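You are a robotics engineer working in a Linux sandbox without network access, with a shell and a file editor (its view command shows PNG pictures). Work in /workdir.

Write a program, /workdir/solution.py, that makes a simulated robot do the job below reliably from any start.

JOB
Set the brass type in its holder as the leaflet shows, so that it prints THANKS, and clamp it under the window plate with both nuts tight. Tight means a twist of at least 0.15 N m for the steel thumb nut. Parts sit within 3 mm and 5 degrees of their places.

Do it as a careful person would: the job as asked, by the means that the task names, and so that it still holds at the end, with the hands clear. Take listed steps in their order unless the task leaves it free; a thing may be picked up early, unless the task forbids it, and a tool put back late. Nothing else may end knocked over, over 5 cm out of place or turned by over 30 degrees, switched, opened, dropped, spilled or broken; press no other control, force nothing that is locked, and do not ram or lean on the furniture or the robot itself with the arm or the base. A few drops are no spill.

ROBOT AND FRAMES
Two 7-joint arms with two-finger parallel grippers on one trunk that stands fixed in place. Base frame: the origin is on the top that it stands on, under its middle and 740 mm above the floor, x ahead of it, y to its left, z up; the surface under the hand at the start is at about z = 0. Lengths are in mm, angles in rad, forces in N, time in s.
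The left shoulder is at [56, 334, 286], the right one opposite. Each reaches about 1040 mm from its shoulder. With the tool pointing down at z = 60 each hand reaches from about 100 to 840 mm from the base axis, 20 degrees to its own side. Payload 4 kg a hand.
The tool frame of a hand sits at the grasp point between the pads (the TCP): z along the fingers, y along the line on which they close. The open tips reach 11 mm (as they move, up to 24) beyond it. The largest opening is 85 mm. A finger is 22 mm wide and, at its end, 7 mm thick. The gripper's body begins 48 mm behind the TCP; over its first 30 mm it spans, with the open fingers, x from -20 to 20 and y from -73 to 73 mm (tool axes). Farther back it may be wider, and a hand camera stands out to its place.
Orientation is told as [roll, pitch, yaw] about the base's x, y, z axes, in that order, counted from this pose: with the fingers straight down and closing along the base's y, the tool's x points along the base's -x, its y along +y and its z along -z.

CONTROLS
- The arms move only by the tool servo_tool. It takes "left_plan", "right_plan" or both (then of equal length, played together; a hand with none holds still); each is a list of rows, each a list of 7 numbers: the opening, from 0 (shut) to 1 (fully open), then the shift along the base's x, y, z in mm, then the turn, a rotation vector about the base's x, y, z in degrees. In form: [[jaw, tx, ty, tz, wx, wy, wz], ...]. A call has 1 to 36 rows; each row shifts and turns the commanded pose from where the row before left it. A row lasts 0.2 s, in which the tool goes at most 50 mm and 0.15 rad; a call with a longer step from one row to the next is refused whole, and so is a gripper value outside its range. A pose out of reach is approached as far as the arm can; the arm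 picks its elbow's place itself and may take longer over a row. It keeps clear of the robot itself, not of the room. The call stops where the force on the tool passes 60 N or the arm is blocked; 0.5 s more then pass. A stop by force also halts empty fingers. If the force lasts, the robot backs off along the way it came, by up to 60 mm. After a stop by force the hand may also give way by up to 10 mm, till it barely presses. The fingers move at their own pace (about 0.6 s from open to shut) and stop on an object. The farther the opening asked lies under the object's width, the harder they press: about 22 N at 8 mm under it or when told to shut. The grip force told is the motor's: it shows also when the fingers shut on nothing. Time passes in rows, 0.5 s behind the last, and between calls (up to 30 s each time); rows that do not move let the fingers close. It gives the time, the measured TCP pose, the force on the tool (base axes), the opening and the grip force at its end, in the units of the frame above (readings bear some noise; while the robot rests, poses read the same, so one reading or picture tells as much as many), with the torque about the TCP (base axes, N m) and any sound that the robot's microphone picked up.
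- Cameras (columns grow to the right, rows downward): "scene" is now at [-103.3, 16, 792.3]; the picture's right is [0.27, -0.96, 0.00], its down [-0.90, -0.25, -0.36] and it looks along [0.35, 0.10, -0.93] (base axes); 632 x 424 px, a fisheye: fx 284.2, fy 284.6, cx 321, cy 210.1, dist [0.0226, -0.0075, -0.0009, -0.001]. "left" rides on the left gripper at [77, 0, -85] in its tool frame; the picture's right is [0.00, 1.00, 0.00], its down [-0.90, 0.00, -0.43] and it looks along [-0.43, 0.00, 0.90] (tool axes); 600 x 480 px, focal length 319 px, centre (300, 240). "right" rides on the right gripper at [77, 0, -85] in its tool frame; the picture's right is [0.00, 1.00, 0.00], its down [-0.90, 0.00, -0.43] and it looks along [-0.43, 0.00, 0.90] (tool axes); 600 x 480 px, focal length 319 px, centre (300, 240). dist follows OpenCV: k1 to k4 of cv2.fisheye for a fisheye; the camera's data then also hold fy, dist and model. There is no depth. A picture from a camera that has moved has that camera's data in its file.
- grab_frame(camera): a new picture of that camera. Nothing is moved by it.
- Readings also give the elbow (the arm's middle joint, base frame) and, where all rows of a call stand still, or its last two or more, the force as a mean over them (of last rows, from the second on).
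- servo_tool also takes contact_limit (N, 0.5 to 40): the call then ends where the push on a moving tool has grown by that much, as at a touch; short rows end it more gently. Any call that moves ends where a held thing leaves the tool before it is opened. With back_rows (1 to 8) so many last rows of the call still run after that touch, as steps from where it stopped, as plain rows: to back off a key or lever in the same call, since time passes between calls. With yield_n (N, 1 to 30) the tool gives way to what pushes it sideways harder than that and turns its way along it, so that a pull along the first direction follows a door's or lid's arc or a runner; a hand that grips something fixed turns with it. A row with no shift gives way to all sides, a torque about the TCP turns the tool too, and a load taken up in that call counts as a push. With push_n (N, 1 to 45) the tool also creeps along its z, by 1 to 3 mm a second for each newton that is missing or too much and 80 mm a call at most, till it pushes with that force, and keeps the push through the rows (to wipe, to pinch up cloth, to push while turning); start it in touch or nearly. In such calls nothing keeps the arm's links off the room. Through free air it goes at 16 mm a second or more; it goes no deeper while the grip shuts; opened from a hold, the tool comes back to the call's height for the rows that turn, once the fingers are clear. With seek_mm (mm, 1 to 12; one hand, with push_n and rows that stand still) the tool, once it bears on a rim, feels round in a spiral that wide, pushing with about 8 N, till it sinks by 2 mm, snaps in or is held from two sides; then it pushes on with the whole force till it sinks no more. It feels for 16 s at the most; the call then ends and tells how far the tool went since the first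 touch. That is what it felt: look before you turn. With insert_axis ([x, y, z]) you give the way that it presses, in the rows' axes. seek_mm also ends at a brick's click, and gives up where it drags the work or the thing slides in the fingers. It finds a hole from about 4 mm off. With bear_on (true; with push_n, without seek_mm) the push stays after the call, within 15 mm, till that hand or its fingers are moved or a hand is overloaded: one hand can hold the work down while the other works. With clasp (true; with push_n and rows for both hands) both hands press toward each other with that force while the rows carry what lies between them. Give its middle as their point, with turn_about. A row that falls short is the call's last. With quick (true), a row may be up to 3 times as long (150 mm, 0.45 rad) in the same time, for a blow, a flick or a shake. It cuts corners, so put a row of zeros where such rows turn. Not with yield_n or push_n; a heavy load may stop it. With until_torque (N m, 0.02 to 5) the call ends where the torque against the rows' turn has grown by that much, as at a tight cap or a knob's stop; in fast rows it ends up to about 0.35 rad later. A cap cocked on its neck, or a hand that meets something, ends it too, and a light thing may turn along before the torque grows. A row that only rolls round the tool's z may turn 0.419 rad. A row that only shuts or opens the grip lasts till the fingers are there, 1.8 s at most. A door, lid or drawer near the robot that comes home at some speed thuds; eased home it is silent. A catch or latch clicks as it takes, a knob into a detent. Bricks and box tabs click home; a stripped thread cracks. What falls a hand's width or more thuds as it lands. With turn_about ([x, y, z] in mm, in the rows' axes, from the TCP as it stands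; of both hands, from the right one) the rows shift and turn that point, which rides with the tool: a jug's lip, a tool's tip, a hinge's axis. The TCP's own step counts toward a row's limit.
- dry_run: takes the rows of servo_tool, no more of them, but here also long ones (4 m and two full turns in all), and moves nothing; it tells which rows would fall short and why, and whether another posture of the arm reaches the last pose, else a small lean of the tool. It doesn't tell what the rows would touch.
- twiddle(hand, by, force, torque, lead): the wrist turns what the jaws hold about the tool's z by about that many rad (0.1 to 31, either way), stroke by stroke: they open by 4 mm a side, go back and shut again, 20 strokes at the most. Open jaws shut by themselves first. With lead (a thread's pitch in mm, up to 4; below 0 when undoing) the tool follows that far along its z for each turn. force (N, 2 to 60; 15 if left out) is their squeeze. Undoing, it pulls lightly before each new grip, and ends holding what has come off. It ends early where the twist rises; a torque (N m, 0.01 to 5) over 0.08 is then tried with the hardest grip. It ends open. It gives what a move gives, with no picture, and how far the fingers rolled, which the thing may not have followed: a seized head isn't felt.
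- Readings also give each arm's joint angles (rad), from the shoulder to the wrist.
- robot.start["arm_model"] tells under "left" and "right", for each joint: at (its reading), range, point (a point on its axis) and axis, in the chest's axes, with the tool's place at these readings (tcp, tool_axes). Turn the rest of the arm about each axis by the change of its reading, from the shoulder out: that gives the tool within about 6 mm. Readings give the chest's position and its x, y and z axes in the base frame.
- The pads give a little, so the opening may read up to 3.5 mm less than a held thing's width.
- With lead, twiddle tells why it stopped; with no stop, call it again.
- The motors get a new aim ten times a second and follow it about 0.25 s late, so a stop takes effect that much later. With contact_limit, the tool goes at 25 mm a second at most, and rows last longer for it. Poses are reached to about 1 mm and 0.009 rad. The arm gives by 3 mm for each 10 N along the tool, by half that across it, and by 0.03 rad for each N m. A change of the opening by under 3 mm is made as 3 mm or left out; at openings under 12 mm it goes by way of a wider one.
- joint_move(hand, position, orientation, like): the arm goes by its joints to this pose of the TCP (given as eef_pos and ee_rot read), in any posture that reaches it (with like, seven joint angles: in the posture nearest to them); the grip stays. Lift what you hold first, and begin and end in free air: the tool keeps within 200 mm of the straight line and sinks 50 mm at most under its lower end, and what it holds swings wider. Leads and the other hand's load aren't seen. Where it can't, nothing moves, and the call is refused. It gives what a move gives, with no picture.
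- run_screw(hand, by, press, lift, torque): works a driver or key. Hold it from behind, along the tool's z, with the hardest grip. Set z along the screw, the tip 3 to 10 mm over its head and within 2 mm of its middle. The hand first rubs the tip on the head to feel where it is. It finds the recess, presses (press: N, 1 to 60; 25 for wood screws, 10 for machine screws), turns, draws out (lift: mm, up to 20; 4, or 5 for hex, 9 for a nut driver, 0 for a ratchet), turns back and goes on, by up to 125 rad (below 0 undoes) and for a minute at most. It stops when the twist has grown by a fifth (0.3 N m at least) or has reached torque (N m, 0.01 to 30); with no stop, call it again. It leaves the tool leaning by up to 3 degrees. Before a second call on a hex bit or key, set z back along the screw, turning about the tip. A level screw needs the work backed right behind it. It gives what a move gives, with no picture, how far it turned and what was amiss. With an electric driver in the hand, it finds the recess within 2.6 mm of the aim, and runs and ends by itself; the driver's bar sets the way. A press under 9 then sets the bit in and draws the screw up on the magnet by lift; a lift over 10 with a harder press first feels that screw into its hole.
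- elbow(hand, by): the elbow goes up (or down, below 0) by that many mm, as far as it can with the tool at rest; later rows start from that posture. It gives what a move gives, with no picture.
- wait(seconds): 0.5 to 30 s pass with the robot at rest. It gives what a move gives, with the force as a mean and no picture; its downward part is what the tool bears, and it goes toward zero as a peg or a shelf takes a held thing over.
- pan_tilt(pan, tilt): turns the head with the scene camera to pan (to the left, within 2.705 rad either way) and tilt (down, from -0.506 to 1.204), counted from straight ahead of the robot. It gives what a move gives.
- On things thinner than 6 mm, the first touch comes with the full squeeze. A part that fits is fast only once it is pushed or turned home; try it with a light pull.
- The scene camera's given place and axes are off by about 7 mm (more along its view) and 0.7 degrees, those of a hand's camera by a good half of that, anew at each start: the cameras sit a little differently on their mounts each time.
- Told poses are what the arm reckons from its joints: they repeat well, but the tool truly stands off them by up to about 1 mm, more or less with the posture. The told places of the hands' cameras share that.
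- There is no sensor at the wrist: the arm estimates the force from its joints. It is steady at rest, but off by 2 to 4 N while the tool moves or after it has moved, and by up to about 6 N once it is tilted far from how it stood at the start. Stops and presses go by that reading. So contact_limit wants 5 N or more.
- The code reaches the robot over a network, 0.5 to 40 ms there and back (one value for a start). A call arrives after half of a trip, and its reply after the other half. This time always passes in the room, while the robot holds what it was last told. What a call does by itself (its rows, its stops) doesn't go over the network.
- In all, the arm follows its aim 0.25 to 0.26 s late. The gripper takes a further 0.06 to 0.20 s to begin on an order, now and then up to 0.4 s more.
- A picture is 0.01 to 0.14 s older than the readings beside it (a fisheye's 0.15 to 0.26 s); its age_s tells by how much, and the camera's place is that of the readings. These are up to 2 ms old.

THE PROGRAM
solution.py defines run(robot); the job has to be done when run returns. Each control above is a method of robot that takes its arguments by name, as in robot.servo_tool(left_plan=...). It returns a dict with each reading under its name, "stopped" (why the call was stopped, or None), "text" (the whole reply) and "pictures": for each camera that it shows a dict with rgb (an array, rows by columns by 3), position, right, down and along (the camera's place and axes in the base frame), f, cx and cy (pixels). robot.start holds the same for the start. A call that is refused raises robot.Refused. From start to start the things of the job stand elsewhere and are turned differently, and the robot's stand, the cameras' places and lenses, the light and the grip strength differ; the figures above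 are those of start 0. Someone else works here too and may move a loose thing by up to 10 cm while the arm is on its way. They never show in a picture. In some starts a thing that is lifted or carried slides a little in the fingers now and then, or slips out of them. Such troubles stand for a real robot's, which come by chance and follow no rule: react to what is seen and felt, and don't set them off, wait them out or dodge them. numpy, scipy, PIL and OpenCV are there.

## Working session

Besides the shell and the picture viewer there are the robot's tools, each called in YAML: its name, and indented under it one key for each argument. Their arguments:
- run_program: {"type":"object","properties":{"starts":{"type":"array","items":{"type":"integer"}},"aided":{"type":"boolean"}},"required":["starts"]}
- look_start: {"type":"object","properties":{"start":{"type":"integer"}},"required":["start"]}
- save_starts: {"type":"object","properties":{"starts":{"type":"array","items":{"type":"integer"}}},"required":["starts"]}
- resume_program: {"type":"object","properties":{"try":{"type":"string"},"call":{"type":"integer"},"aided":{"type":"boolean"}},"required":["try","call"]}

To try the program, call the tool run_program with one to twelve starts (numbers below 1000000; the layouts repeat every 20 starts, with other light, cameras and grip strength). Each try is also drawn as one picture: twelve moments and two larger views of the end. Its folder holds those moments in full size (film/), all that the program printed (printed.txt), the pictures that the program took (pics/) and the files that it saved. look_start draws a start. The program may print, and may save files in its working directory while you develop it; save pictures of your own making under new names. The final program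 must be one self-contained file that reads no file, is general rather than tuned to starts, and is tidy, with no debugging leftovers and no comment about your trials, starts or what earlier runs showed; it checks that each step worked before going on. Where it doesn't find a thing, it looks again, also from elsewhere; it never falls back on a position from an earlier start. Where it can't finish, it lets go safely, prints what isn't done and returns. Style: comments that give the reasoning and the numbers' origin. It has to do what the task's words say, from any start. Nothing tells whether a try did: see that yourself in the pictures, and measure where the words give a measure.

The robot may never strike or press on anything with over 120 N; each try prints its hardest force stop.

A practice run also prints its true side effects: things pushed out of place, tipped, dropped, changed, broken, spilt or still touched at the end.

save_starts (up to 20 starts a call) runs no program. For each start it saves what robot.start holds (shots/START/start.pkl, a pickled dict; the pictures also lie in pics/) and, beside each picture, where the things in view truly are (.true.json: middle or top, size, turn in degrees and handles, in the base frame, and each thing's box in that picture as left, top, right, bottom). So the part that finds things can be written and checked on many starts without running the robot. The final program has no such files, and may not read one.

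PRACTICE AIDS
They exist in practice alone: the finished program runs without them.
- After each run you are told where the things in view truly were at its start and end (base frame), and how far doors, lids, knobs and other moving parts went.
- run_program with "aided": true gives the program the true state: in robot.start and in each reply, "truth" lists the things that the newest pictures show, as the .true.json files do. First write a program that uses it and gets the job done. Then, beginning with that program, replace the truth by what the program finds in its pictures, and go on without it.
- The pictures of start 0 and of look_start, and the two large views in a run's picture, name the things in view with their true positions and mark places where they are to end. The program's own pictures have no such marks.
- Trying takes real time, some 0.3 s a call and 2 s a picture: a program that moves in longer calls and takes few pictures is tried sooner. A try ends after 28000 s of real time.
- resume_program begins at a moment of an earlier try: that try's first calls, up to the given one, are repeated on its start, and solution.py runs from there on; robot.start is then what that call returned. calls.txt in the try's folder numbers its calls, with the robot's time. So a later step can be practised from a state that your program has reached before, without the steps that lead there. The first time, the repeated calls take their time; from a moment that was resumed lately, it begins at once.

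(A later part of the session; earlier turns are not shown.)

run_program:
  starts: [0,3,6,11,13,14,16,19]
  aided: true

```text
start 0: the program ran to its end; ended at 185 s after 108 calls; force stops 0; side effects: none; picture: runs/008_start0/film.png
truly, at the start (base frame, mm): type holder middle [242.0, 14.0, 24.0], turned -90.0 degrees; brass letter t type middle [319.0, 180.0, 20.0], turned -102.0 degrees; brass letter h type middle [139.0, 41.0, 17.0], turned 126.0 degrees; brass letter a type middle [322.0, 279.0, 20.0], turned -46.0 degrees; brass letter n type middle [356.0, 66.0, 20.0], turned -95.0 degrees; brass letter k type middle [339.0, 127.0, 20.0], turned -178.0 degrees; brass letter s type middle [260.0, 343.0, 20.0], turned -144.0 degrees; window plate middle [352.0, -76.0, 21.0], turned -90.0 degrees; steel thumb nut middle [181.0, -138.0, 13.0], turned 71.0 degrees; steel thumb nut middle [261.0, -136.0, 13.0], turned 62.0 degrees; brass letter y type middle [385.0, 200.0, 20.0], turned -89.0 degrees; stamp leaflet middle [564.0, 35.0, 133.0], turned -90.0 degrees; type project board middle [297.0, 14.0, 9.0], turned -90.0 degrees; brass letter l type middle [190.0, 204.0, 20.0], turned -85.0 degrees; floral paper pad middle [569.0, 570.0, 14.0], turned -97.0 degrees; script paper pad middle [574.0, 575.0, 5.0], turned -86.0 degrees
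truly, at the end (base frame, mm): type holder middle [242.0, 14.0, 24.0], turned -90.0 degrees; brass letter t type middle [319.0, 180.0, 20.0], turned -102.0 degrees; brass letter h type middle [139.0, 41.0, 17.0], turned 126.0 degrees; brass letter a type middle [322.0, 279.0, 20.0], turned -46.0 degrees; brass letter n type middle [356.0, 66.0, 20.0], turned -95.0 degrees; brass letter k type middle [339.0, 127.0, 20.0], turned -178.0 degrees; brass letter s type middle [260.0, 343.0, 20.0], turned -144.0 degrees; window plate middle [352.0, -76.0, 21.0], turned -90.0 degrees; steel thumb nut middle [181.0, -138.0, 13.0], turned 71.0 degrees; steel thumb nut middle [261.0, -136.0, 13.0], turned 62.0 degrees; brass letter y type middle [385.0, 200.0, 20.0], turned -89.0 degrees; brass letter l type middle [190.0, 204.0, 20.0], turned -85.0 degrees; lace bobbin middle [594.0, -525.0, 45.0], turned 90.0 degrees; floral paper pad middle [569.0, 570.0, 14.0], turned -97.0 degrees; script paper pad middle [574.0, 575.0, 5.0], turned -86.0 degrees

start 3: the program ran to its end; ended at 176 s after 91 calls; force stops 0; side effects: none; picture: runs/008_start3/film.png
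truly, at the start (base frame, mm): type holder middle [283.0, 7.0, 24.0], turned 91.0 degrees; brass letter t type middle [299.0, 203.0, 20.0], turned -138.0 degrees; brass letter h type middle [143.0, 59.0, 12.0], turned 111.0 degrees; brass letter a type middle [355.0, 276.0, 20.0], turned -111.0 degrees; brass letter n type middle [405.0, 124.0, 20.0], turned 26.0 degrees; brass letter k type middle [343.0, -93.0, 20.0], turned 180.0 degrees; brass letter s type middle [458.0, 268.0, 20.0], turned 2.0 degrees; window plate middle [394.0, -55.0, 21.0], turned -90.0 degrees; steel thumb nut middle [155.0, -38.0, 5.0], turned 105.0 degrees; steel thumb nut middle [459.0, -98.0, 13.0], turned 49.0 degrees; stamp leaflet middle [607.0, 73.0, 133.0], turned -89.0 degrees; type project board middle [339.0, 35.0, 9.0], turned -90.0 degrees; brass letter y type middle [429.0, 220.0, 20.0], turned -89.0 degrees; brass letter l type middle [234.0, 226.0, 20.0], turned -86.0 degrees; floral paper pad middle [619.0, 570.0, 14.0], turned -97.0 degrees; script paper pad middle [624.0, 575.0, 5.0], turned -86.0 degrees
truly, at the end (base frame, mm): type holder middle [283.0, 7.0, 24.0], turned 91.0 degrees; brass letter t type middle [299.0, 203.0, 20.0], turned -138.0 degrees; brass letter h type middle [143.0, 59.0, 12.0], turned 111.0 degrees; brass letter a type middle [355.0, 276.0, 20.0], turned -111.0 degrees; brass letter n type middle [405.0, 124.0, 20.0], turned 26.0 degrees; brass letter k type middle [343.0, -93.0, 20.0], turned 180.0 degrees; brass letter s type middle [458.0, 268.0, 20.0], turned 2.0 degrees; window plate middle [394.0, -55.0, 21.0], turned -90.0 degrees; steel thumb nut middle [155.0, -38.0, 5.0], turned 105.0 degrees; steel thumb nut middle [459.0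, -98.0, 13.0], turned 49.0 degrees; brass letter l type middle [234.0, 226.0, 20.0], turned -86.0 degrees; brass letter y type middle [429.0, 220.0, 20.0], turned -89.0 degrees; lace bobbin middle [644.0, -525.0, 45.0], turned 90.0 degrees; floral paper pad middle [619.0, 570.0, 14.0], turned -97.0 degrees

start 6: the program ran to its end; ended at 194 s after 99 calls; force stops 0; side effects: none; picture: runs/008_start6/film.png
truly, at the start (base frame, mm): type holder middle [234.0, -115.0, 24.0], turned -90.0 degrees; brass letter t type middle [286.0, 45.0, 20.0], turned 19.0 degrees; brass letter h type middle [122.0, 17.0, 15.0], turned -17.0 degrees; brass letter a type middle [325.0, 147.0, 20.0], turned 135.0 degrees; brass letter n type middle [434.0, 74.0, 20.0], turned -122.0 degrees; brass letter k type middle [357.0, 29.0, 20.0], turned 85.0 degrees; brass letter s type middle [380.0, 120.0, 20.0], turned 21.0 degrees; window plate middle [344.0, -205.0, 21.0], turned -90.0 degrees; steel thumb nut middle [130.0, -99.0, 9.0], turned -100.0 degrees; steel thumb nut middle [260.0, -277.0, 13.0], turned 113.0 degrees; stamp leaflet middle [570.0, -106.0, 133.0], turned -90.0 degrees; brass letter y type middle [379.0, 70.0, 20.0], turned -89.0 degrees; type project board middle [289.0, -115.0, 9.0], turned -90.0 degrees; brass letter l type middle [184.0, 76.0, 20.0], turned -86.0 degrees
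truly, at the end (base frame, mm): type holder middle [234.0, -115.0, 24.0], turned -90.0 degrees; brass letter t type middle [286.0, 45.0, 20.0], turned 19.0 degrees; brass letter h type middle [122.0, 17.0, 15.0], turned -17.0 degrees; brass letter a type middle [325.0, 147.0, 20.0], turned 135.0 degrees; brass letter n type middle [434.0, 74.0, 20.0], turned -122.0 degrees; brass letter k type middle [357.0, 29.0, 20.0], turned 85.0 degrees; brass letter s type middle [380.0, 120.0, 20.0], turned 21.0 degrees; window plate middle [344.0, -205.0, 21.0], turned -90.0 degrees; steel thumb nut middle [130.0, -99.0, 9.0], turned -100.0 degrees; steel thumb nut middle [260.0, -277.0, 13.0], turned 113.0 degrees; floral paper pad middle [569.0, 420.0, 14.0], turned -97.0 degrees; script paper pad middle [574.0, 425.0, 5.0], turned -86.0 degrees; type project board middle [289.0, -115.0, 9.0], turned -90.0 degrees; stamp leaflet middle [570.0, -106.0, 133.0], turned -90.0 degrees; brass letter y type middle [379.0, 70.0, 20.0], turned -89.0 degrees

start 11: the program ran to its end; ended at 183 s after 106 calls; force stops 0; side effects: none; picture: runs/008_start11/film.png
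truly, at the start (base frame, mm): type holder middle [226.0, -34.0, 24.0], turned -90.0 degrees; brass letter t type middle [338.0, 39.0, 20.0], turned 158.0 degrees; brass letter h type middle [171.0, 285.0, 20.0], turned 33.0 degrees; brass letter a type middle [240.0, 234.0, 20.0], turned -179.0 degrees; brass letter n type middle [420.0, 95.0, 20.0], turned 110.0 degrees; brass letter k type middle [453.0, -51.0, 10.0], turned 169.0 degrees; brass letter s type middle [354.0, 208.0, 20.0], turned 54.0 degrees; window plate middle [337.0, -123.0, 21.0], turned -90.0 degrees; steel thumb nut middle [86.0, -133.0, 5.0], turned 117.0 degrees; steel thumb nut middle [279.0, 25.0, 13.0], turned -2.0 degrees; stamp leaflet middle [569.0, -34.0, 133.0], turned -90.0 degrees; type project board middle [281.0, -34.0, 9.0], turned -90.0 degrees; brass letter y type middle [369.0, 152.0, 20.0], turned -88.0 degrees; floral paper pad middle [569.0, 520.0, 14.0], turned -97.0 degrees; brass letter l type middle [174.0, 156.0, 20.0], turned -85.0 degrees; script paper pad middle [574.0, 525.0, 5.0], turned -86.0 degrees
truly, at the end (base frame, mm): type holder middle [226.0, -34.0, 24.0], turned -90.0 degrees; brass letter t type middle [338.0, 39.0, 20.0], turned 158.0 degrees; brass letter h type middle [171.0, 285.0, 20.0], turned 33.0 degrees; brass letter a type middle [240.0, 234.0, 20.0], turned -179.0 degrees; brass letter n type middle [420.0, 95.0, 20.0], turned 110.0 degrees; brass letter k type middle [453.0, -51.0, 10.0], turned 169.0 degrees; brass letter s type middle [354.0, 208.0, 20.0], turned 54.0 degrees; window plate middle [337.0, -123.0, 21.0], turned -90.0 degrees; steel thumb nut middle [86.0, -133.0, 5.0], turned 117.0 degrees; steel thumb nut middle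 [279.0, 25.0, 13.0], turned -2.0 degrees; brass letter y type middle [369.0, 152.0, 20.0], turned -88.0 degrees; floral paper pad middle [569.0, 520.0, 14.0], turned -97.0 degrees; script paper pad middle [574.0, 525.0, 5.0], turned -86.0 degrees; brass letter l type middle [174.0, 156.0, 20.0], turned -85.0 degrees; lace bobbin middle [594.0, -575.0, 45.0], turned 90.0 degrees

start 13: the program ran to its end; ended at 143 s after 82 calls; force stops 0; side effects: none; picture: runs/008_start13/film.png
truly, at the start (base frame, mm): type holder middle [288.0, -58.0, 24.0], turned -89.0 degrees; brass letter t type middle [346.0, 38.0, 20.0], turned 93.0 degrees; brass letter h type middle [217.0, 244.0, 20.0], turned 103.0 degrees; brass letter a type middle [328.0, 267.0, 20.0], turned 107.0 degrees; brass letter n type middle [344.0, -60.0, 20.0], turned 167.0 degrees; brass letter k type middle [386.0, 152.0, 20.0], turned 179.0 degrees; brass letter s type middle [396.0, 240.0, 20.0], turned -78.0 degrees; window plate middle [400.0, -145.0, 21.0], turned -89.0 degrees; steel thumb nut middle [190.0, -169.0, 10.0], turned 40.0 degrees; steel thumb nut middle [342.0, -229.0, 13.0], turned -13.0 degrees; stamp leaflet middle [614.0, -15.0, 133.0], turned -90.0 degrees; brass letter y type middle [428.0, 130.0, 20.0], turned -88.0 degrees; type project board middle [343.0, -57.0, 9.0], turned -89.0 degrees; brass letter l type middle [233.0, 132.0, 20.0], turned -84.0 degrees
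truly, at the end (base frame, mm): type holder middle [288.0, -58.0, 24.0], turned -89.0 degrees; brass letter t type middle [346.0, 38.0, 20.0], turned 93.0 degrees; brass letter h type middle [217.0, 244.0, 20.0], turned 103.0 degrees; brass letter a type middle [328.0, 267.0, 20.0], turned 107.0 degrees; brass letter n type middle [344.0, -60.0, 20.0], turned 167.0 degrees; brass letter k type middle [386.0, 152.0, 20.0], turned 179.0 degrees; brass letter s type middle [396.0, 240.0, 20.0], turned -78.0 degrees; window plate middle [400.0, -145.0, 21.0], turned -89.0 degrees; steel thumb nut middle [190.0, -169.0, 10.0], turned 40.0 degrees; steel thumb nut middle [342.0, -229.0, 13.0], turned -13.0 degrees; brass letter l type middle [233.0, 132.0, 20.0], turned -84.0 degrees; brass letter y type middle [428.0, 130.0, 20.0], turned -88.0 degrees; floral paper pad middle [619.0, 520.0, 14.0], turned -97.0 degrees; script paper pad middle [624.0, 525.0, 5.0], turned -86.0 degrees; lace bobbin middle [644.0, -575.0, 45.0], turned 90.0 degrees

start 14: the program ran to its end; ended at 181 s after 94 calls; force stops 0; side effects: none; picture: runs/008_start14/film.png
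truly, at the start (base frame, mm): type holder middle [279.0, -1.0, 24.0], turned -77.0 degrees; brass letter t type middle [473.0, 46.0, 20.0], turned 127.0 degrees; brass letter h type middle [166.0, 252.0, 11.0], turned 178.0 degrees; brass letter a type middle [410.0, 252.0, 20.0], turned -48.0 degrees; brass letter n type middle [488.0, 138.0, 20.0], turned 161.0 degrees; brass letter k type middle [480.0, -29.0, 20.0], turned -107.0 degrees; brass letter s type middle [479.0, 214.0, 20.0], turned -51.0 degrees; window plate middle [394.0, -105.0, 21.0], turned -90.0 degrees; steel thumb nut middle [261.0, -269.0, 13.0], turned -61.0 degrees; steel thumb nut middle [483.0, -128.0, 13.0], turned 99.0 degrees; stamp leaflet middle [614.0, -15.0, 133.0], turned -90.0 degrees; type project board middle [339.0, -15.0, 9.0], turned -90.0 degrees; brass letter y type middle [429.0, 170.0, 20.0], turned -89.0 degrees; brass letter l type middle [234.0, 176.0, 20.0], turned -86.0 degrees
truly, at the end (base frame, mm): type holder middle [279.0, -1.0, 24.0], turned -77.0 degrees; brass letter t type middle [473.0, 46.0, 20.0], turned 127.0 degrees; brass letter h type middle [166.0, 252.0, 11.0], turned 178.0 degrees; brass letter a type middle [410.0, 252.0, 20.0], turned -48.0 degrees; brass letter n type middle [488.0, 138.0, 20.0], turned 161.0 degrees; brass letter k type middle [480.0, -29.0, 20.0], turned -107.0 degrees; brass letter s type middle [479.0, 214.0, 20.0], turned -51.0 degrees; window plate middle [394.0, -105.0, 21.0], turned -90.0 degrees; steel thumb nut middle [261.0, -269.0, 13.0], turned -61.0 degrees; steel thumb nut middle [483.0, -128.0, 13.0], turned 99.0 degrees; brass letter l type middle [234.0, 176.0, 20.0], turned -86.0 degrees; brass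 letter y type middle [429.0, 170.0, 20.0], turned -89.0 degrees; floral paper pad middle [619.0, 520.0, 14.0], turned -97.0 degrees; script paper pad middle [624.0, 525.0, 5.0], turned -86.0 degrees; lace bobbin middle [644.0, -575.0, 45.0], turned 90.0 degrees

start 16: the program ran to its end; ended at 213 s after 110 calls; force stops 0; side effects: none; picture: runs/008_start16/film.png
truly, at the start (base frame, mm): type holder middle [234.0, -65.0, 24.0], turned -90.0 degrees; brass letter t type middle [365.0, 28.0, 20.0], turned -13.0 degrees; brass letter h type middle [58.0, 103.0, 12.0], turned 30.0 degrees; brass letter a type middle [288.0, 171.0, 20.0], turned -25.0 degrees; brass letter n type middle [433.0, 83.0, 20.0], turned -140.0 degrees; brass letter k type middle [432.0, 14.0, 20.0], turned -121.0 degrees; brass letter s type middle [227.0, 205.0, 20.0], turned -167.0 degrees; window plate middle [344.0, -155.0, 21.0], turned -90.0 degrees; steel thumb nut middle [135.0, -159.0, 11.0], turned 99.0 degrees; steel thumb nut middle [259.0, -265.0, 13.0], turned -90.0 degrees; brass letter y type middle [379.0, 120.0, 20.0], turned -89.0 degrees; stamp leaflet middle [564.0, -65.0, 133.0], turned -90.0 degrees; floral paper pad middle [569.0, 470.0, 14.0], turned -97.0 degrees; script paper pad middle [574.0, 475.0, 5.0], turned -86.0 degrees; type project board middle [289.0, -65.0, 9.0], turned -90.0 degrees; brass letter l type middle [184.0, 126.0, 20.0], turned -86.0 degrees
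truly, at the end (base frame, mm): type holder middle [234.0, -65.0, 24.0], turned -90.0 degrees; brass letter t type middle [365.0, 28.0, 20.0], turned -13.0 degrees; brass letter h type middle [58.0, 103.0, 12.0], turned 30.0 degrees; brass letter a type middle [288.0, 171.0, 20.0], turned -25.0 degrees; brass letter n type middle [433.0, 83.0, 20.0], turned -140.0 degrees; brass letter k type middle [432.0, 14.0, 20.0], turned -121.0 degrees; brass letter s type middle [227.0, 205.0, 20.0], turned -167.0 degrees; window plate middle [344.0, -155.0, 21.0], turned -90.0 degrees; steel thumb nut middle [135.0, -159.0, 11.0], turned 99.0 degrees; steel thumb nut middle [259.0, -265.0, 13.0], turned -90.0 degrees; floral paper pad middle [569.0, 470.0, 14.0], turned -97.0 degrees; script paper pad middle [574.0, 475.0, 5.0], turned -86.0 degrees; brass letter y type middle [379.0, 120.0, 20.0], turned -89.0 degrees; brass letter l type middle [184.0, 126.0, 20.0], turned -86.0 degrees; lace bobbin middle [594.0, -625.0, 45.0], turned 90.0 degrees; type project board middle [289.0, -65.0, 9.0], turned -90.0 degrees

start 19: the program ran to its end; ended at 206 s after 100 calls; force stops 0; side effects: none; picture: runs/008_start19/film.png
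truly, at the start (base frame, mm): type holder middle [234.0, -115.0, 24.0], turned -90.0 degrees; brass letter t type middle [411.0, -120.0, 20.0], turned 105.0 degrees; brass letter h type middle [95.0, -39.0, 12.0], turned -24.0 degrees; brass letter a type middle [369.0, 139.0, 20.0], turned 34.0 degrees; brass letter n type middle [314.0, 92.0, 20.0], turned -91.0 degrees; brass letter k type middle [326.0, -42.0, 20.0], turned -113.0 degrees; brass letter s type middle [293.0, 205.0, 20.0], turned -58.0 degrees; window plate middle [344.0, -205.0, 21.0], turned -90.0 degrees; steel thumb nut middle [76.0, -246.0, 5.0], turned 144.0 degrees; steel thumb nut middle [398.0, -292.0, 13.0], turned 92.0 degrees; brass letter y type middle [379.0, 70.0, 20.0], turned -89.0 degrees; stamp leaflet middle [555.0, -127.0, 133.0], turned -89.0 degrees; brass letter l type middle [184.0, 76.0, 20.0], turned -86.0 degrees; lace bobbin middle [594.0, -675.0, 45.0], turned 90.0 degrees; type project board middle [289.0, -115.0, 9.0], turned -90.0 degrees; floral paper pad middle [569.0, 420.0, 14.0], turned -97.0 degrees
truly, at the end (base frame, mm): type holder middle [234.0, -115.0, 24.0], turned -90.0 degrees; brass letter t type middle [411.0, -120.0, 20.0], turned 105.0 degrees; brass letter h type middle [95.0, -39.0, 12.0], turned -24.0 degrees; brass letter a type middle [369.0, 139.0, 20.0], turned 34.0 degrees; brass letter n type middle [314.0, 92.0, 20.0], turned -91.0 degrees; brass letter k type middle [326.0, -42.0, 20.0], turned -113.0 degrees; brass letter s type middle [293.0, 205.0, 20.0], turned -58.0 degrees; window plate middle [344.0, -205.0, 21.0], turned -90.0 degrees; steel thumb nut middle [76.0, -246.0, 5.0], turned 144.0 degrees; steel thumb nut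 middle [398.0, -292.0, 13.0], turned 92.0 degrees; floral paper pad middle [569.0, 420.0, 14.0], turned -97.0 degrees; script paper pad middle [574.0, 425.0, 5.0], turned -86.0 degrees; stamp leaflet middle [555.0, -127.0, 133.0], turned -89.0 degrees; type project board middle [289.0, -115.0, 9.0], turned -90.0 degrees; brass letter y type middle [379.0, 70.0, 20.0], turned -89.0 degrees
```

```bash
cd /workdir; ls runs; rm -f log.txt; grep -h "refused\|STOP\|SHORT\|no view" runs/008*/log.txt | cut -c1-200; du -sh runs; df -h /workdir | tail -1
```

```text
002_start0
003_start0
004_start0
005_start15
006_start18
006_start8
007_start18
007_start8
008_start0
008_start11
008_start13
008_start14
008_start16
008_start19
008_start3
008_start6
no view brass letter l type [234. 176.  20.]
no view brass letter l type [184. 126.  20.]
no view steel thumb nut [130. -99.   9.]
626M	runs
/dev/vda        252G  2.1G   80G   3% /
```

```bash
cd /workdir; ls; ls dev w runs | head -150; cat dev/p0_head.py dev/p2_kin.py
```

```text
dev
pics
runs
shots
solution.py
start0
w
dev:
base.py
collect.py
crop.py
geo.py
m1.py
m2.py
m3.py
m4.py
m5.py
mont.py
p0_head.py
p2_kin.py

runs:
002_start0
003_start0
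004_start0
005_start15
006_start18
006_start8
007_start18
007_start8
008_start0
008_start11
008_start13
008_start14
008_start16
008_start19
008_start3
008_start6

w:
a.png
b.png
c.png
d3.npy
sc0.png
sc12.png
sc18.png
sc6.png
types3.pkl
"""Sets the brass type for THANKS in its holder and clamps it under the window plate.

Lengths are in mm, angles in degrees unless a name says otherwise, and poses are 4 x 4 matrices in the base frame.
"""
import itertools

import cv2
import numpy as np
from scipy.spatial.transform import Rotation


class Trouble(Exception):
    """A step has not worked out; the job goes on from a fresh look at the table."""


# ---------------------------------------------------------------- geometry

DOWN = np.diag([-1.0, 1.0, -1.0, 1.0])  # the tool's axes at zero roll, pitch and yaw


def shift(x=0.0, y=0.0, z=0.0):
    pose = np.eye(4)
    pose[:3, 3] = x, y, z
    return pose


def turn(x=0.0, y=0.0, z=0.0):
    """The pose that turns by this rotation vector."""
    pose = np.eye(4)
    pose[:3, :3] = cv2.Rodrigues(np.radians(np.array([x, y, z], float)))[0]
    return pose


def pose_of(position, axes):
    """The pose with these x, y and z axes, which may have been rounded."""
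    left, _, right = np.linalg.svd(np.transpose(axes))
    pose = shift(*position)
    pose[:3, :3] = left @ right
    return pose


def inverse(pose):
    result = np.eye(4)
    result[:3, :3] = pose[:3, :3].T
    result[:3, 3] = -pose[:3, :3].T @ pose[:3, 3]
    return result


def carry(pose, points):
    return np.asarray(points, float) @ pose[:3, :3].T + pose[:3, 3]


def rotation_vector(matrix):
    return np.degrees(Rotation.from_matrix(matrix[:3, :3]).as_rotvec())


def offset(origin, pose):
    """Shift and turn from one pose to another, in the first one's axes."""
    relative = inverse(origin) @ pose
    return np.r_[relative[:3, 3], rotation_vector(relative)]


def moved(pose, step):
    """The opposite of offset."""
    return pose @ shift(*step[:3]) @ turn(*step[3:])


def unit(vectors):
    return vectors / np.maximum(np.linalg.norm(vectors, axis=-1, keepdims=True), 1e-9)


def tilt(pose):
    """The angle between a pose's z and straight up."""
    return np.degrees(np.arccos(np.clip(pose[2, 2], -1, 1)))


def heading(pose):
    """The turn about the vertical that is left once the pose is stood upright the shortest way."""
    return np.degrees(np.arctan2(pose[1, 0] - pose[0, 1], pose[0, 0] + pose[1, 1]))


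def gap(first, second):
    """The distance between two poses, seen from above."""
    return np.linalg.norm(first[:2, 3] - second[:2, 3])


def box(x, y, z):
    """A box as its lowest and its highest corner; a single number is a size about zero."""
    return np.sort([np.array([-.5, .5]) * span if np.isscalar(span) else span for span in (x, y, z)], axis=1).T


def corners(extent):
    return np.array(list(itertools.product(*extent.T)))


def skin(extent, spacing):
    """Points all over the faces of a box."""
    axes = [np.linspace(low, high, int(np.ceil((high - low) / spacing)) + 1) for low, high in extent.T]
    grid = np.stack(np.meshgrid(*axes), -1).reshape(-1, 3)
    return grid[np.isclose(grid[:, None], extent).any((1, 2))]


def box_distance(extent, points):
    """How far points lie outside a box; below zero inside it."""
    beyond = np.maximum(extent[0] - points, points - extent[1])
    return np.linalg.norm(np.maximum(beyond, 0), axis=-1) + np.minimum(beyond.max(-1), 0)


def box_hides(extent, eye, points):
    """Which of the lines from the eye to these points pass through a box."""
    rays = points - eye
    reach = (extent[:, None] - eye) / np.where(abs(rays) < 1e-9, 1e-9, rays)
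    enter, leave = reach.min(0).max(1), reach.max(0).min(1)
    return (enter < leave) & (enter < 1) & (leave > 0)


class Arm:
    """An arm's kinematics, from the model in robot.start."""

    def __init__(self, model, chest):
        self.zero = np.array(model["at"])
        self.limits = np.array(model["range"])
        self.points = carry(chest, model["point"])
        self.axes = unit(np.array(model["axis"]) @ chest[:3, :3].T)
        self.tool = chest @ pose_of(model["tcp"], model["tool_axes"])

    def forward(self, angles):
        """The tool's pose, and a point and an axis of each joint."""
        pose, points, axes = np.eye(4), [], []
        for point, axis, angle in zip(self.points, self.axes, np.degrees(angles - self.zero)):
            points.append(carry(pose, point))
            axes.append(pose[:3, :3] @ axis)
            pose = pose @ shift(*point) @ turn(*axis * angle) @ shift(*-point)
        return pose @ self.tool, np.array(points), np.array(axes)

    def posture(self, pose):
        """Joint angles that reach a pose with the elbow straight up (third joint at zero), or None."""
        angles = np.radians([0.0, 20, 0, 110, 0, 50, 0])  # bent, with the tool down: its joints sum to 180
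        for joint, column in ((0, 3), (6, 1)):  # first swing the arm towards the pose, then roll the tool
            tool, points, axes = self.forward(angles)
            have, want = (p[:2, column] - points[0, :2] * (column == 3) for p in (tool, pose))
            angles[joint] = np.sign(axes[joint, 2]) * np.arctan2(have[0] * want[1] - have[1] * want[0], have @ want)
        free = [0, 1, 3, 4, 5, 6]
        for _ in range(40):
            tool, points, axes = self.forward(angles)
            error = np.r_[(pose - tool)[:3, 3] / 300, np.radians(rotation_vector(pose @ inverse(tool)))]
            if np.linalg.norm(error) < 1e-3:
                angles = (angles + np.pi) % (2 * np.pi) - np.pi
                spare = np.minimum(angles - self.limits[:, 0], self.limits[:, 1] - angles)
                return angles if spare.min() > 0.06 else None
            jacobian = np.c_[np.cross(axes, tool[:3, 3] - points) / 300, axes][free].T
            step = np.linalg.solve(jacobian.T @ jacobian + 1e-3 * np.eye(6), jacobian.T @ error)
            angles[free] += step / max(1, abs(step).max() / 0.5)
        return None
```

```bash
cd /workdir; cat dev/collect.py; cat dev/geo.py; cat dev/mont.py dev/crop.py dev/base.py
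```

```text
import pickle
_log=open("log.txt","w")
import builtins
def print(*a): builtins.print(*a,file=_log,flush=True)
def tool(x,y,z,yaw=0,pitch=0): return shift(x,y,z)@turn(z=yaw)@turn(y=pitch)@DOWN
class H:
    def __init__(s,robot,n):
        s.robot=robot;s.n=n;s.jaw=1.;s.read(robot.start);s.base=np.array(robot.start['arm_model'][n]['point'][0][:2]);s.sign=1 if n=='left' else -1;s.arm=Arm(robot.start['arm_model'][n],pose_of(robot.start['chest position'],robot.start['chest axes']))
    def read(s,r):
        s.r=r;s.pose=shift(*r[s.n+'_eef_pos']);s.pose[:3,:3]=Rotation.from_euler('xyz',r[s.n+'_ee_rot']).as_matrix()@DOWN[:3,:3];s.q=r[s.n+'_joint angles'];return r
    def six(s,P):
        U=P@DOWN;h=heading(U);t=rotation_vector(U@turn(z=-h));return np.r_[P[:3,3],t[:2],h]
    def un(s,v): return shift(*v[:3])@turn(v[3],v[4],0)@turn(z=v[5])@DOWN
    def rows(s,P):
        a,b=s.six(s.pose),s.six(P);az=lambda v:np.degrees(np.arctan2(*(v[:2]-s.base)[::-1]))
        q=lambda y:np.degrees(s.q[6])-s.sign*(y-a[5]-(az(b)-az(a)))
        b[5]=min((b[5]+360*k for k in(-1,0,1)),key=lambda y:abs(q(y)))
        n=int(np.ceil(max(1,np.linalg.norm((b-a)[:3])/45,np.linalg.norm((b-a)[3:])/8)))
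        Ps=[s.un(a+(b-a)*k/n) for k in range(n+1)]
        return [[s.jaw,*map(float,B[:3,3]-A[:3,3]),*map(float,rotation_vector(B@inverse(A)))] for A,B in zip(Ps,Ps[1:])]+[[s.jaw,0,0,0,0,0,0]]
    def ok(s,P):
        if s.arm.posture(P) is None: return False
        t=s.robot.dry_run(**{s.n+'_plan':s.rows(P)[:36]})['text']
        if 'short' in t: print(t)
        return 'no clear posture' not in t
    def jm(s,P):
        q=s.arm.posture(P);t0=s.r['clock'];q0=np.array(s.q)
        if q is None: print('no posture',s.six(P));return
        try: r=s.read(s.robot.joint_move(hand=s.n,position=P[:3,3].tolist(),orientation=Rotation.from_matrix((P@DOWN)[:3,:3]).as_euler('xyz').tolist(),like=q.tolist()))
        except s.robot.Refused as e: print('refused',e);return
        print(s.n,'jm',round(r['clock']-t0,1),'dq',round(np.degrees(abs(q-q0).max())),np.round(np.degrees(s.q-q)),np.round(offset(P,s.pose),1),r['stopped'],r['text'].split('clock')[0])
    def go(s,P,**kw):
        rows=s.rows(P)
        for i in range(0,len(rows),36):
            r=s.read(s.robot.servo_tool(**{s.n+'_plan':rows[i:i+36]},**kw))
            if r['stopped']:print('STOP',r['stopped']);break
        e=offset(P,s.pose)
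        if np.abs(e).max()>2: print('SHORT',s.n,np.round(s.six(P)),np.round(e),np.round(np.degrees(s.q)))
    def pic(s,tag):
        r=s.robot.grab_frame(camera=s.n);c=r['pictures'][s.n]
        OUT[tag]=dict(c,hand=s.n,width=s.r[s.n+'_width'],pose=s.pose,truth=r.get('truth'),q=s.q,elbow=s.r[s.n+'_elbow']);return r
OUT={}
def run(robot):
    hs={n:H(robot,n) for n in('left','right')};T={}
    for h in hs.values(): h.jm(tool(330,400*h.sign,300,60*h.sign))
    for h in hs.values():
        s=h.sign
        for i,v in enumerate([(260,150*s,280,0,12),(260,230*s,300,90*s,12),(260,30*s,300,90*s,12),(270,100*s,280,180*s,12)]):
            h.jm(tool(*v));r=h.pic(f'{h.n}_S{i}')
            for t in r['truth'] if isinstance(r['truth'],list) else r['truth']['things']: T[t['name'],round(t['centre'][0]),round(t['centre'][1])]=t
        hol=[t for t in T.values() if t['name']=='type holder'][0];pl=[t for t in T.values() if t['name']=='window plate'][0]
        c=np.array(hol['centre'])*.7+np.array(pl['centre'])*.3
        for i,(yaw,pitch) in enumerate([(180,-20),(180,20),(90,0),(0,20),(0,-20)]):
            P=tool(0,0,0,yaw*s,pitch);cam=P@shift(77,0,-85)@turn(y=-14);p=c-carry(cam,[0,0,220])
            h.jm(shift(*p)@P);h.pic(f'{h.n}_C{i}')
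        mine=[t for t in T.values() if ('letter' in t['name'] or 'nut' in t['name']) and ((t['centre'][1]>0)==(s>0))!=(np.hypot(t['centre'][0]-60,abs(t['centre'][1])-330)<230)] if 1 else []
        h.jm(tool(280,0,130,90*s))
        for j,t in enumerate(mine):
            if t['tilt']==0 and t['centre'][2]==20 and np.random.rand()<.5: continue
            X=np.array(t['centre'])
            yaws=[180,135,225] if X[0]<150 else [0,45,90] if X[0]>420 else list(np.random.permutation([0,45,90,135,180]))
            for yaw in yaws:
                P=shift(*X[:2],X[2]+70)@tool(0,0,0,yaw*s)@shift(-15,0,0)
                if X[0]<190 and abs(X[1])>140: P=shift(45,-35*np.sign(X[1]),10)@P
                hub=P.copy();hub[0,3]=np.clip(P[0,3],220,330);hub[2,3]=110
                h.jm(hub)
                if h.ok(P@shift(0,40,0)) and h.ok(P@shift(0,-40,0)):
                    for k in(0,1): (h.go if k else h.jm)(P@shift(0,40-80*k,0));h.pic(f'{h.n}_O{j}_{k}');OUT[f'{h.n}_O{j}_{k}']['target']=t['name']
                    if abs(hub[0,3]-P[0,3])>20:h.jm(hub)
                    break
            else: print('no view',t['name'],X)
        h.jm(tool(300,100*s,250,90*s))
        h.jm(tool(330,400*s,300,60*s))
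    pickle.dump(OUT,open('data.pkl','wb'))
import pickle,numpy as np,cv2
from scipy.spatial.transform import Rotation as Rot
from scipy.optimize import least_squares
from scipy.ndimage import map_coordinates
np.set_printoptions(precision=2,suppress=True,linewidth=200)
def load(f):
    c=pickle.load(open(f,'rb'));M=np.array([c['right'],c['down'],c['along']]).T
    u,_,vt=np.linalg.svd(M);c['Rc']=u@vt;c['pc']=np.array(c['position'],float);return c
def rv(w): return Rot.from_rotvec(w).as_matrix()
def cam(c,d=np.zeros(6)): return c['Rc']@rv(np.radians(d[3:])),c['pc']+c['Rc']@d[:3]
def proj(C,X,f=319.3,cx=299.5,cy=239.5):
    q=(X-C[1])@C[0];return np.stack([cx+f*q[...,0]/q[...,2],cy+f*q[...,1]/q[...,2]],-1)
def seg(a,b,n,m=.08):
    a=np.array(a,float);b=np.array(b,float);t=np.linspace(m,1-m,n)[:,None];return a+t*(b-a),np.tile((b-a)/np.linalg.norm(b-a),(n,1))
def rect(L,W,z,n,k):
    c=[(-L/2,-W/2,z),(L/2,-W/2,z),(L/2,W/2,z),(-L/2,W/2,z)]
    return [seg(c[i],c[(i+1)%4],n if i%2==0 else k) for i in range(4)]
def circ(x,y,z,r,n):
    a=np.arange(n)*2*np.pi/n;return np.c_[x+r*np.cos(a),y+r*np.sin(a),z+0*a],np.c_[-np.sin(a),np.cos(a),0*a]
def search(img,uv,nr,r):
    s=np.arange(-r-1,r+1.01,.25);t=np.c_[-nr[:,1],nr[:,0]]
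    pr=0
    for k in (-1.5,0,1.5):
        P=uv[:,None]+s[None,:,None]*nr[:,None]+k*t[:,None]
        pr=pr+cv2.remap(img,P[...,0].astype('f4'),P[...,1].astype('f4'),cv2.INTER_CUBIC)/3
    g=np.linalg.norm(pr[:,4:]-pr[:,:-4],axis=-1);s=s[2:-2]
    i=np.clip((g*np.exp(-.5*(s/r)**2)).argmax(1),2,len(s)-3);n=np.arange(len(i))
    for _ in range(2):
        i=np.clip(i+np.argmax(np.c_[g[n,i-1],g[n,i],g[n,i+1]],1)-1,2,len(s)-3)
    a,b,c=g[n,i-2],g[n,i],g[n,i+2]
    return s[i]+np.clip(.5*.5*(a-c)/np.minimum(a-2*b+c,-1e-6),-.5,.5),b
FING=np.zeros((480,600),np.uint8)
for P in ([(0,285),(100,330),(150,285),(185,285),(185,345),(130,430),(140,480),(0,480)],):
    cv2.fillPoly(FING,[np.array(P)],1);cv2.fillPoly(FING,[np.array([(590-x if x else 600,y) for x,y in P])],1)
FING[450:]=1;FING=cv2.dilate(FING,np.ones((13,13)))
def free(uv):
    ok=(uv[:,0]>6)&(uv[:,0]<593)&(uv[:,1]>6)&(uv[:,1]<473);i=np.clip(uv,0,[599,479]).astype(int);return ok&(FING[i[:,1],i[:,0]]==0)
def fit(views,model,x0,prior,rads=(12,8,5,3,2,1.5,1.5),sig_v=(.4,.05),verbose=True,d0=None,dsig=(5,.5)):
    """model(x,campos)->list of (pts,tan,visible) in base frame."""
    nx=len(x0);z=np.r_[x0,np.zeros(6) if d0 is None else d0,np.zeros(6*len(views))];z0=z.copy()
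    sg=np.r_[prior,[dsig[0]]*3,[dsig[1]]*3,np.tile([sig_v[0]]*3+[sig_v[1]]*3,len(views))]
    C=lambda z,i:cam(views[i],z[nx:nx+6]+z[nx+6+6*i:nx+12+6*i])
    for r in rads:
        obs=[]
        for i,v in enumerate(views):
            E=model(z[:nx],C(z,i)[1],i);X=np.vstack([e[0] for e in E]);T=np.vstack([e[1] for e in E]);vis=np.concatenate([np.broadcast_to(e[2],len(e[0])) for e in E])
            uv=proj(C(z,i),X);t=proj(C(z,i),X+T*.1)-uv;t/=np.linalg.norm(t,axis=1)[:,None];nr=np.c_[t[:,1],-t[:,0]]
            o,g=search(v['rgb'].astype('f4'),uv,nr,r);ok=vis&free(uv)&(g>5)
            obs.append((ok,(uv+o[:,None]*nr)[ok],nr[ok],C(z,i)[1]))
        def res(z):
            return np.concatenate([((proj(C(z,i),np.vstack([e[0] for e in model(z[:nx],cp,i)])[ok])-q)*nr).sum(1) for i,(ok,q,nr,cp) in enumerate(obs)])
        e0=res(z);J=np.array([(res(z+1e-3*np.eye(len(z))[k])-e0)/1e-3 for k in range(len(z))]).T;dz=np.zeros(len(z))
        for _ in range(8):
            e=e0+J@dz;w=1/(1+(e/(r/5))**2)/(r/2)**2
            H=J.T@(J*w[:,None])+np.diag(sg**-2.);dz-=np.linalg.solve(H,J.T@(w*e)+(z+dz-z0)/sg**2)
        z=z+dz;e=res(z)
    if verbose: print('n',len(e),'mad',np.median(abs(e)),'x',z[:nx],'\n sd',np.sqrt(np.diag(np.linalg.inv(H)))[:nx+6],'\n cam',z[nx:nx+6])
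    return z[:nx],z[nx:nx+6],z[nx+6:].reshape(-1,6)
def draw(v,C,E,s=2,box=None,gam=.7):
    im=cv2.resize((255*(v['rgb'][:,:,::-1]/255.)**gam).astype('u1'),None,fx=s,fy=s,interpolation=cv2.INTER_CUBIC)
    for e in E:
        for p,ok in zip(proj(C,e[0]),np.broadcast_to(e[2],len(e[0]))):
            if ok: cv2.circle(im,tuple(np.round(((p+.5)*s-.5)*16).astype(int)),16,(0,0,255),-1,cv2.LINE_AA,4)
    if box is not None: x,y,w,h=box;im=im[int(y*s):int((y+h)*s),int(x*s):int((x+w)*s)]
    return im
def place(E,R,p): return [(e[0]@R.T+p,e[1]@R.T,e[2]) for e in E]
import sys,pickle,cv2,numpy as np
def mont(files,out,cols=2,rot=True,scale=1.5):
    ims=[]
    for f in files:
        im=pickle.load(open(f,'rb'))['rgb'][:,:,::-1] if f.endswith('pkl') else cv2.imread(f)
        if rot: im=im[::-1,::-1]
        im=cv2.resize(np.ascontiguousarray(im),None,fx=scale,fy=scale,interpolation=cv2.INTER_CUBIC)
        cv2.putText(im,f.split('/')[-1][:-4],(5,18),0,.6,(0,0,255),2)
        ims.append(im)
    H=max(i.shape[0] for i in ims);W=max(i.shape[1] for i in ims)
    ims=[cv2.copyMakeBorder(i,0,H-i.shape[0],0,W-i.shape[1],cv2.BORDER_CONSTANT) for i in ims]
    while len(ims)%cols: ims.append(np.zeros_like(ims[0]))
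    cv2.imwrite(out,np.vstack([np.hstack(ims[i:i+cols]) for i in range(0,len(ims),cols)]))
if __name__=='__main__':
    mont(sys.argv[4:],sys.argv[1],int(sys.argv[2]),True,float(sys.argv[3]))
import sys,pickle,cv2,numpy as np
def load(f): return pickle.load(open(f,'rb'))
def crop(f,x,y,w,h,s,gam=.6):
    im=load(f)['rgb'][::-1,::-1,::-1] if isinstance(f,str) else f
    c=np.ascontiguousarray(im[y:y+h,x:x+w]);c=(255*(c/255.)**gam).astype(np.uint8)
    return cv2.resize(c,None,fx=s,fy=s,interpolation=cv2.INTER_CUBIC)
import numpy as np, cv2, pickle, json, time
from scipy.spatial.transform import Rotation as Rot
R0=np.diag([-1.,1.,-1.])
def ori(roll=0,pitch=0,yaw=0): return Rot.from_euler('xyz',[roll,pitch,yaw],degrees=True).as_matrix()@R0
class Arm:
    def __init__(s,robot,name):
        s.robot=robot;s.n=name;s.jaw=1.0;s.read(robot.start)
    def read(s,r):
        s.r=r
        s.p=np.array(r[s.n+'_eef_pos'],float);s.R=Rot.from_euler('xyz',r[s.n+'_ee_rot']).as_matrix()@R0
        return r
    def go(s,p=None,R=None,jaw=None,step=40,turn=8,settle=0,**kw):
        p=s.p if p is None else np.array(p,float); R=s.R if R is None else R
        if jaw is not None: s.jaw=jaw
        d=p-s.p; w=np.degrees(Rot.from_matrix(R@s.R.T).as_rotvec())
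        n=max(1,int(np.ceil(max(np.linalg.norm(d)/step,np.linalg.norm(w)/turn))))
        rows=[[s.jaw,*(d/n),*(w/n)]]*n+[[s.jaw,0,0,0,0,0,0]]*settle
        rows=[[float(x) for x in r] for r in rows]
        for i in range(0,len(rows),36):
            r=s.read(s.robot.servo_tool(**{s.n+'_plan':rows[i:i+36]},**kw))
            if r['stopped']: print('STOP',r['stopped']);break
        return r
    def pic(s,tag=None):
        r=s.robot.grab_frame(camera=s.n); c=r['pictures'][s.n]
        if tag: pickle.dump(dict(c,truth=r.get('truth'),p=s.p,R=s.R),open(tag+'.pkl','wb'))
        return c
CAM_P=np.array([77.,0,-85.])
def look(A,X,yaw,pitch,dist,row=220,roll=0,tag=None):
    R=ori(roll,pitch,yaw)
    al=np.array([-.43,0,.903]);dn=np.array([-.903,0,-.43])
    ray=al+dn*(row-240)/319.3;ray/=np.linalg.norm(ray)
    p=np.array(X)-R@(CAM_P+ray*dist)
    if np.linalg.norm(p[:2]-A.p[:2])>5 or True:
        z=max(p[2],A.p[2],75)
        if A.p[2]<z-1 and A.p[2]<75: A.go([*A.p[:2],75])
        A.go([*p[:2],max(p[2],75)],R,settle=2 if p[2]>=75 else 0)
        if p[2]<75: A.go(p,R,settle=2)
    print(tag,np.round(p),np.round(A.p-p,1),np.round(np.degrees(Rot.from_matrix(A.R@R.T).as_rotvec()),2))
    return A.pic(tag)
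```

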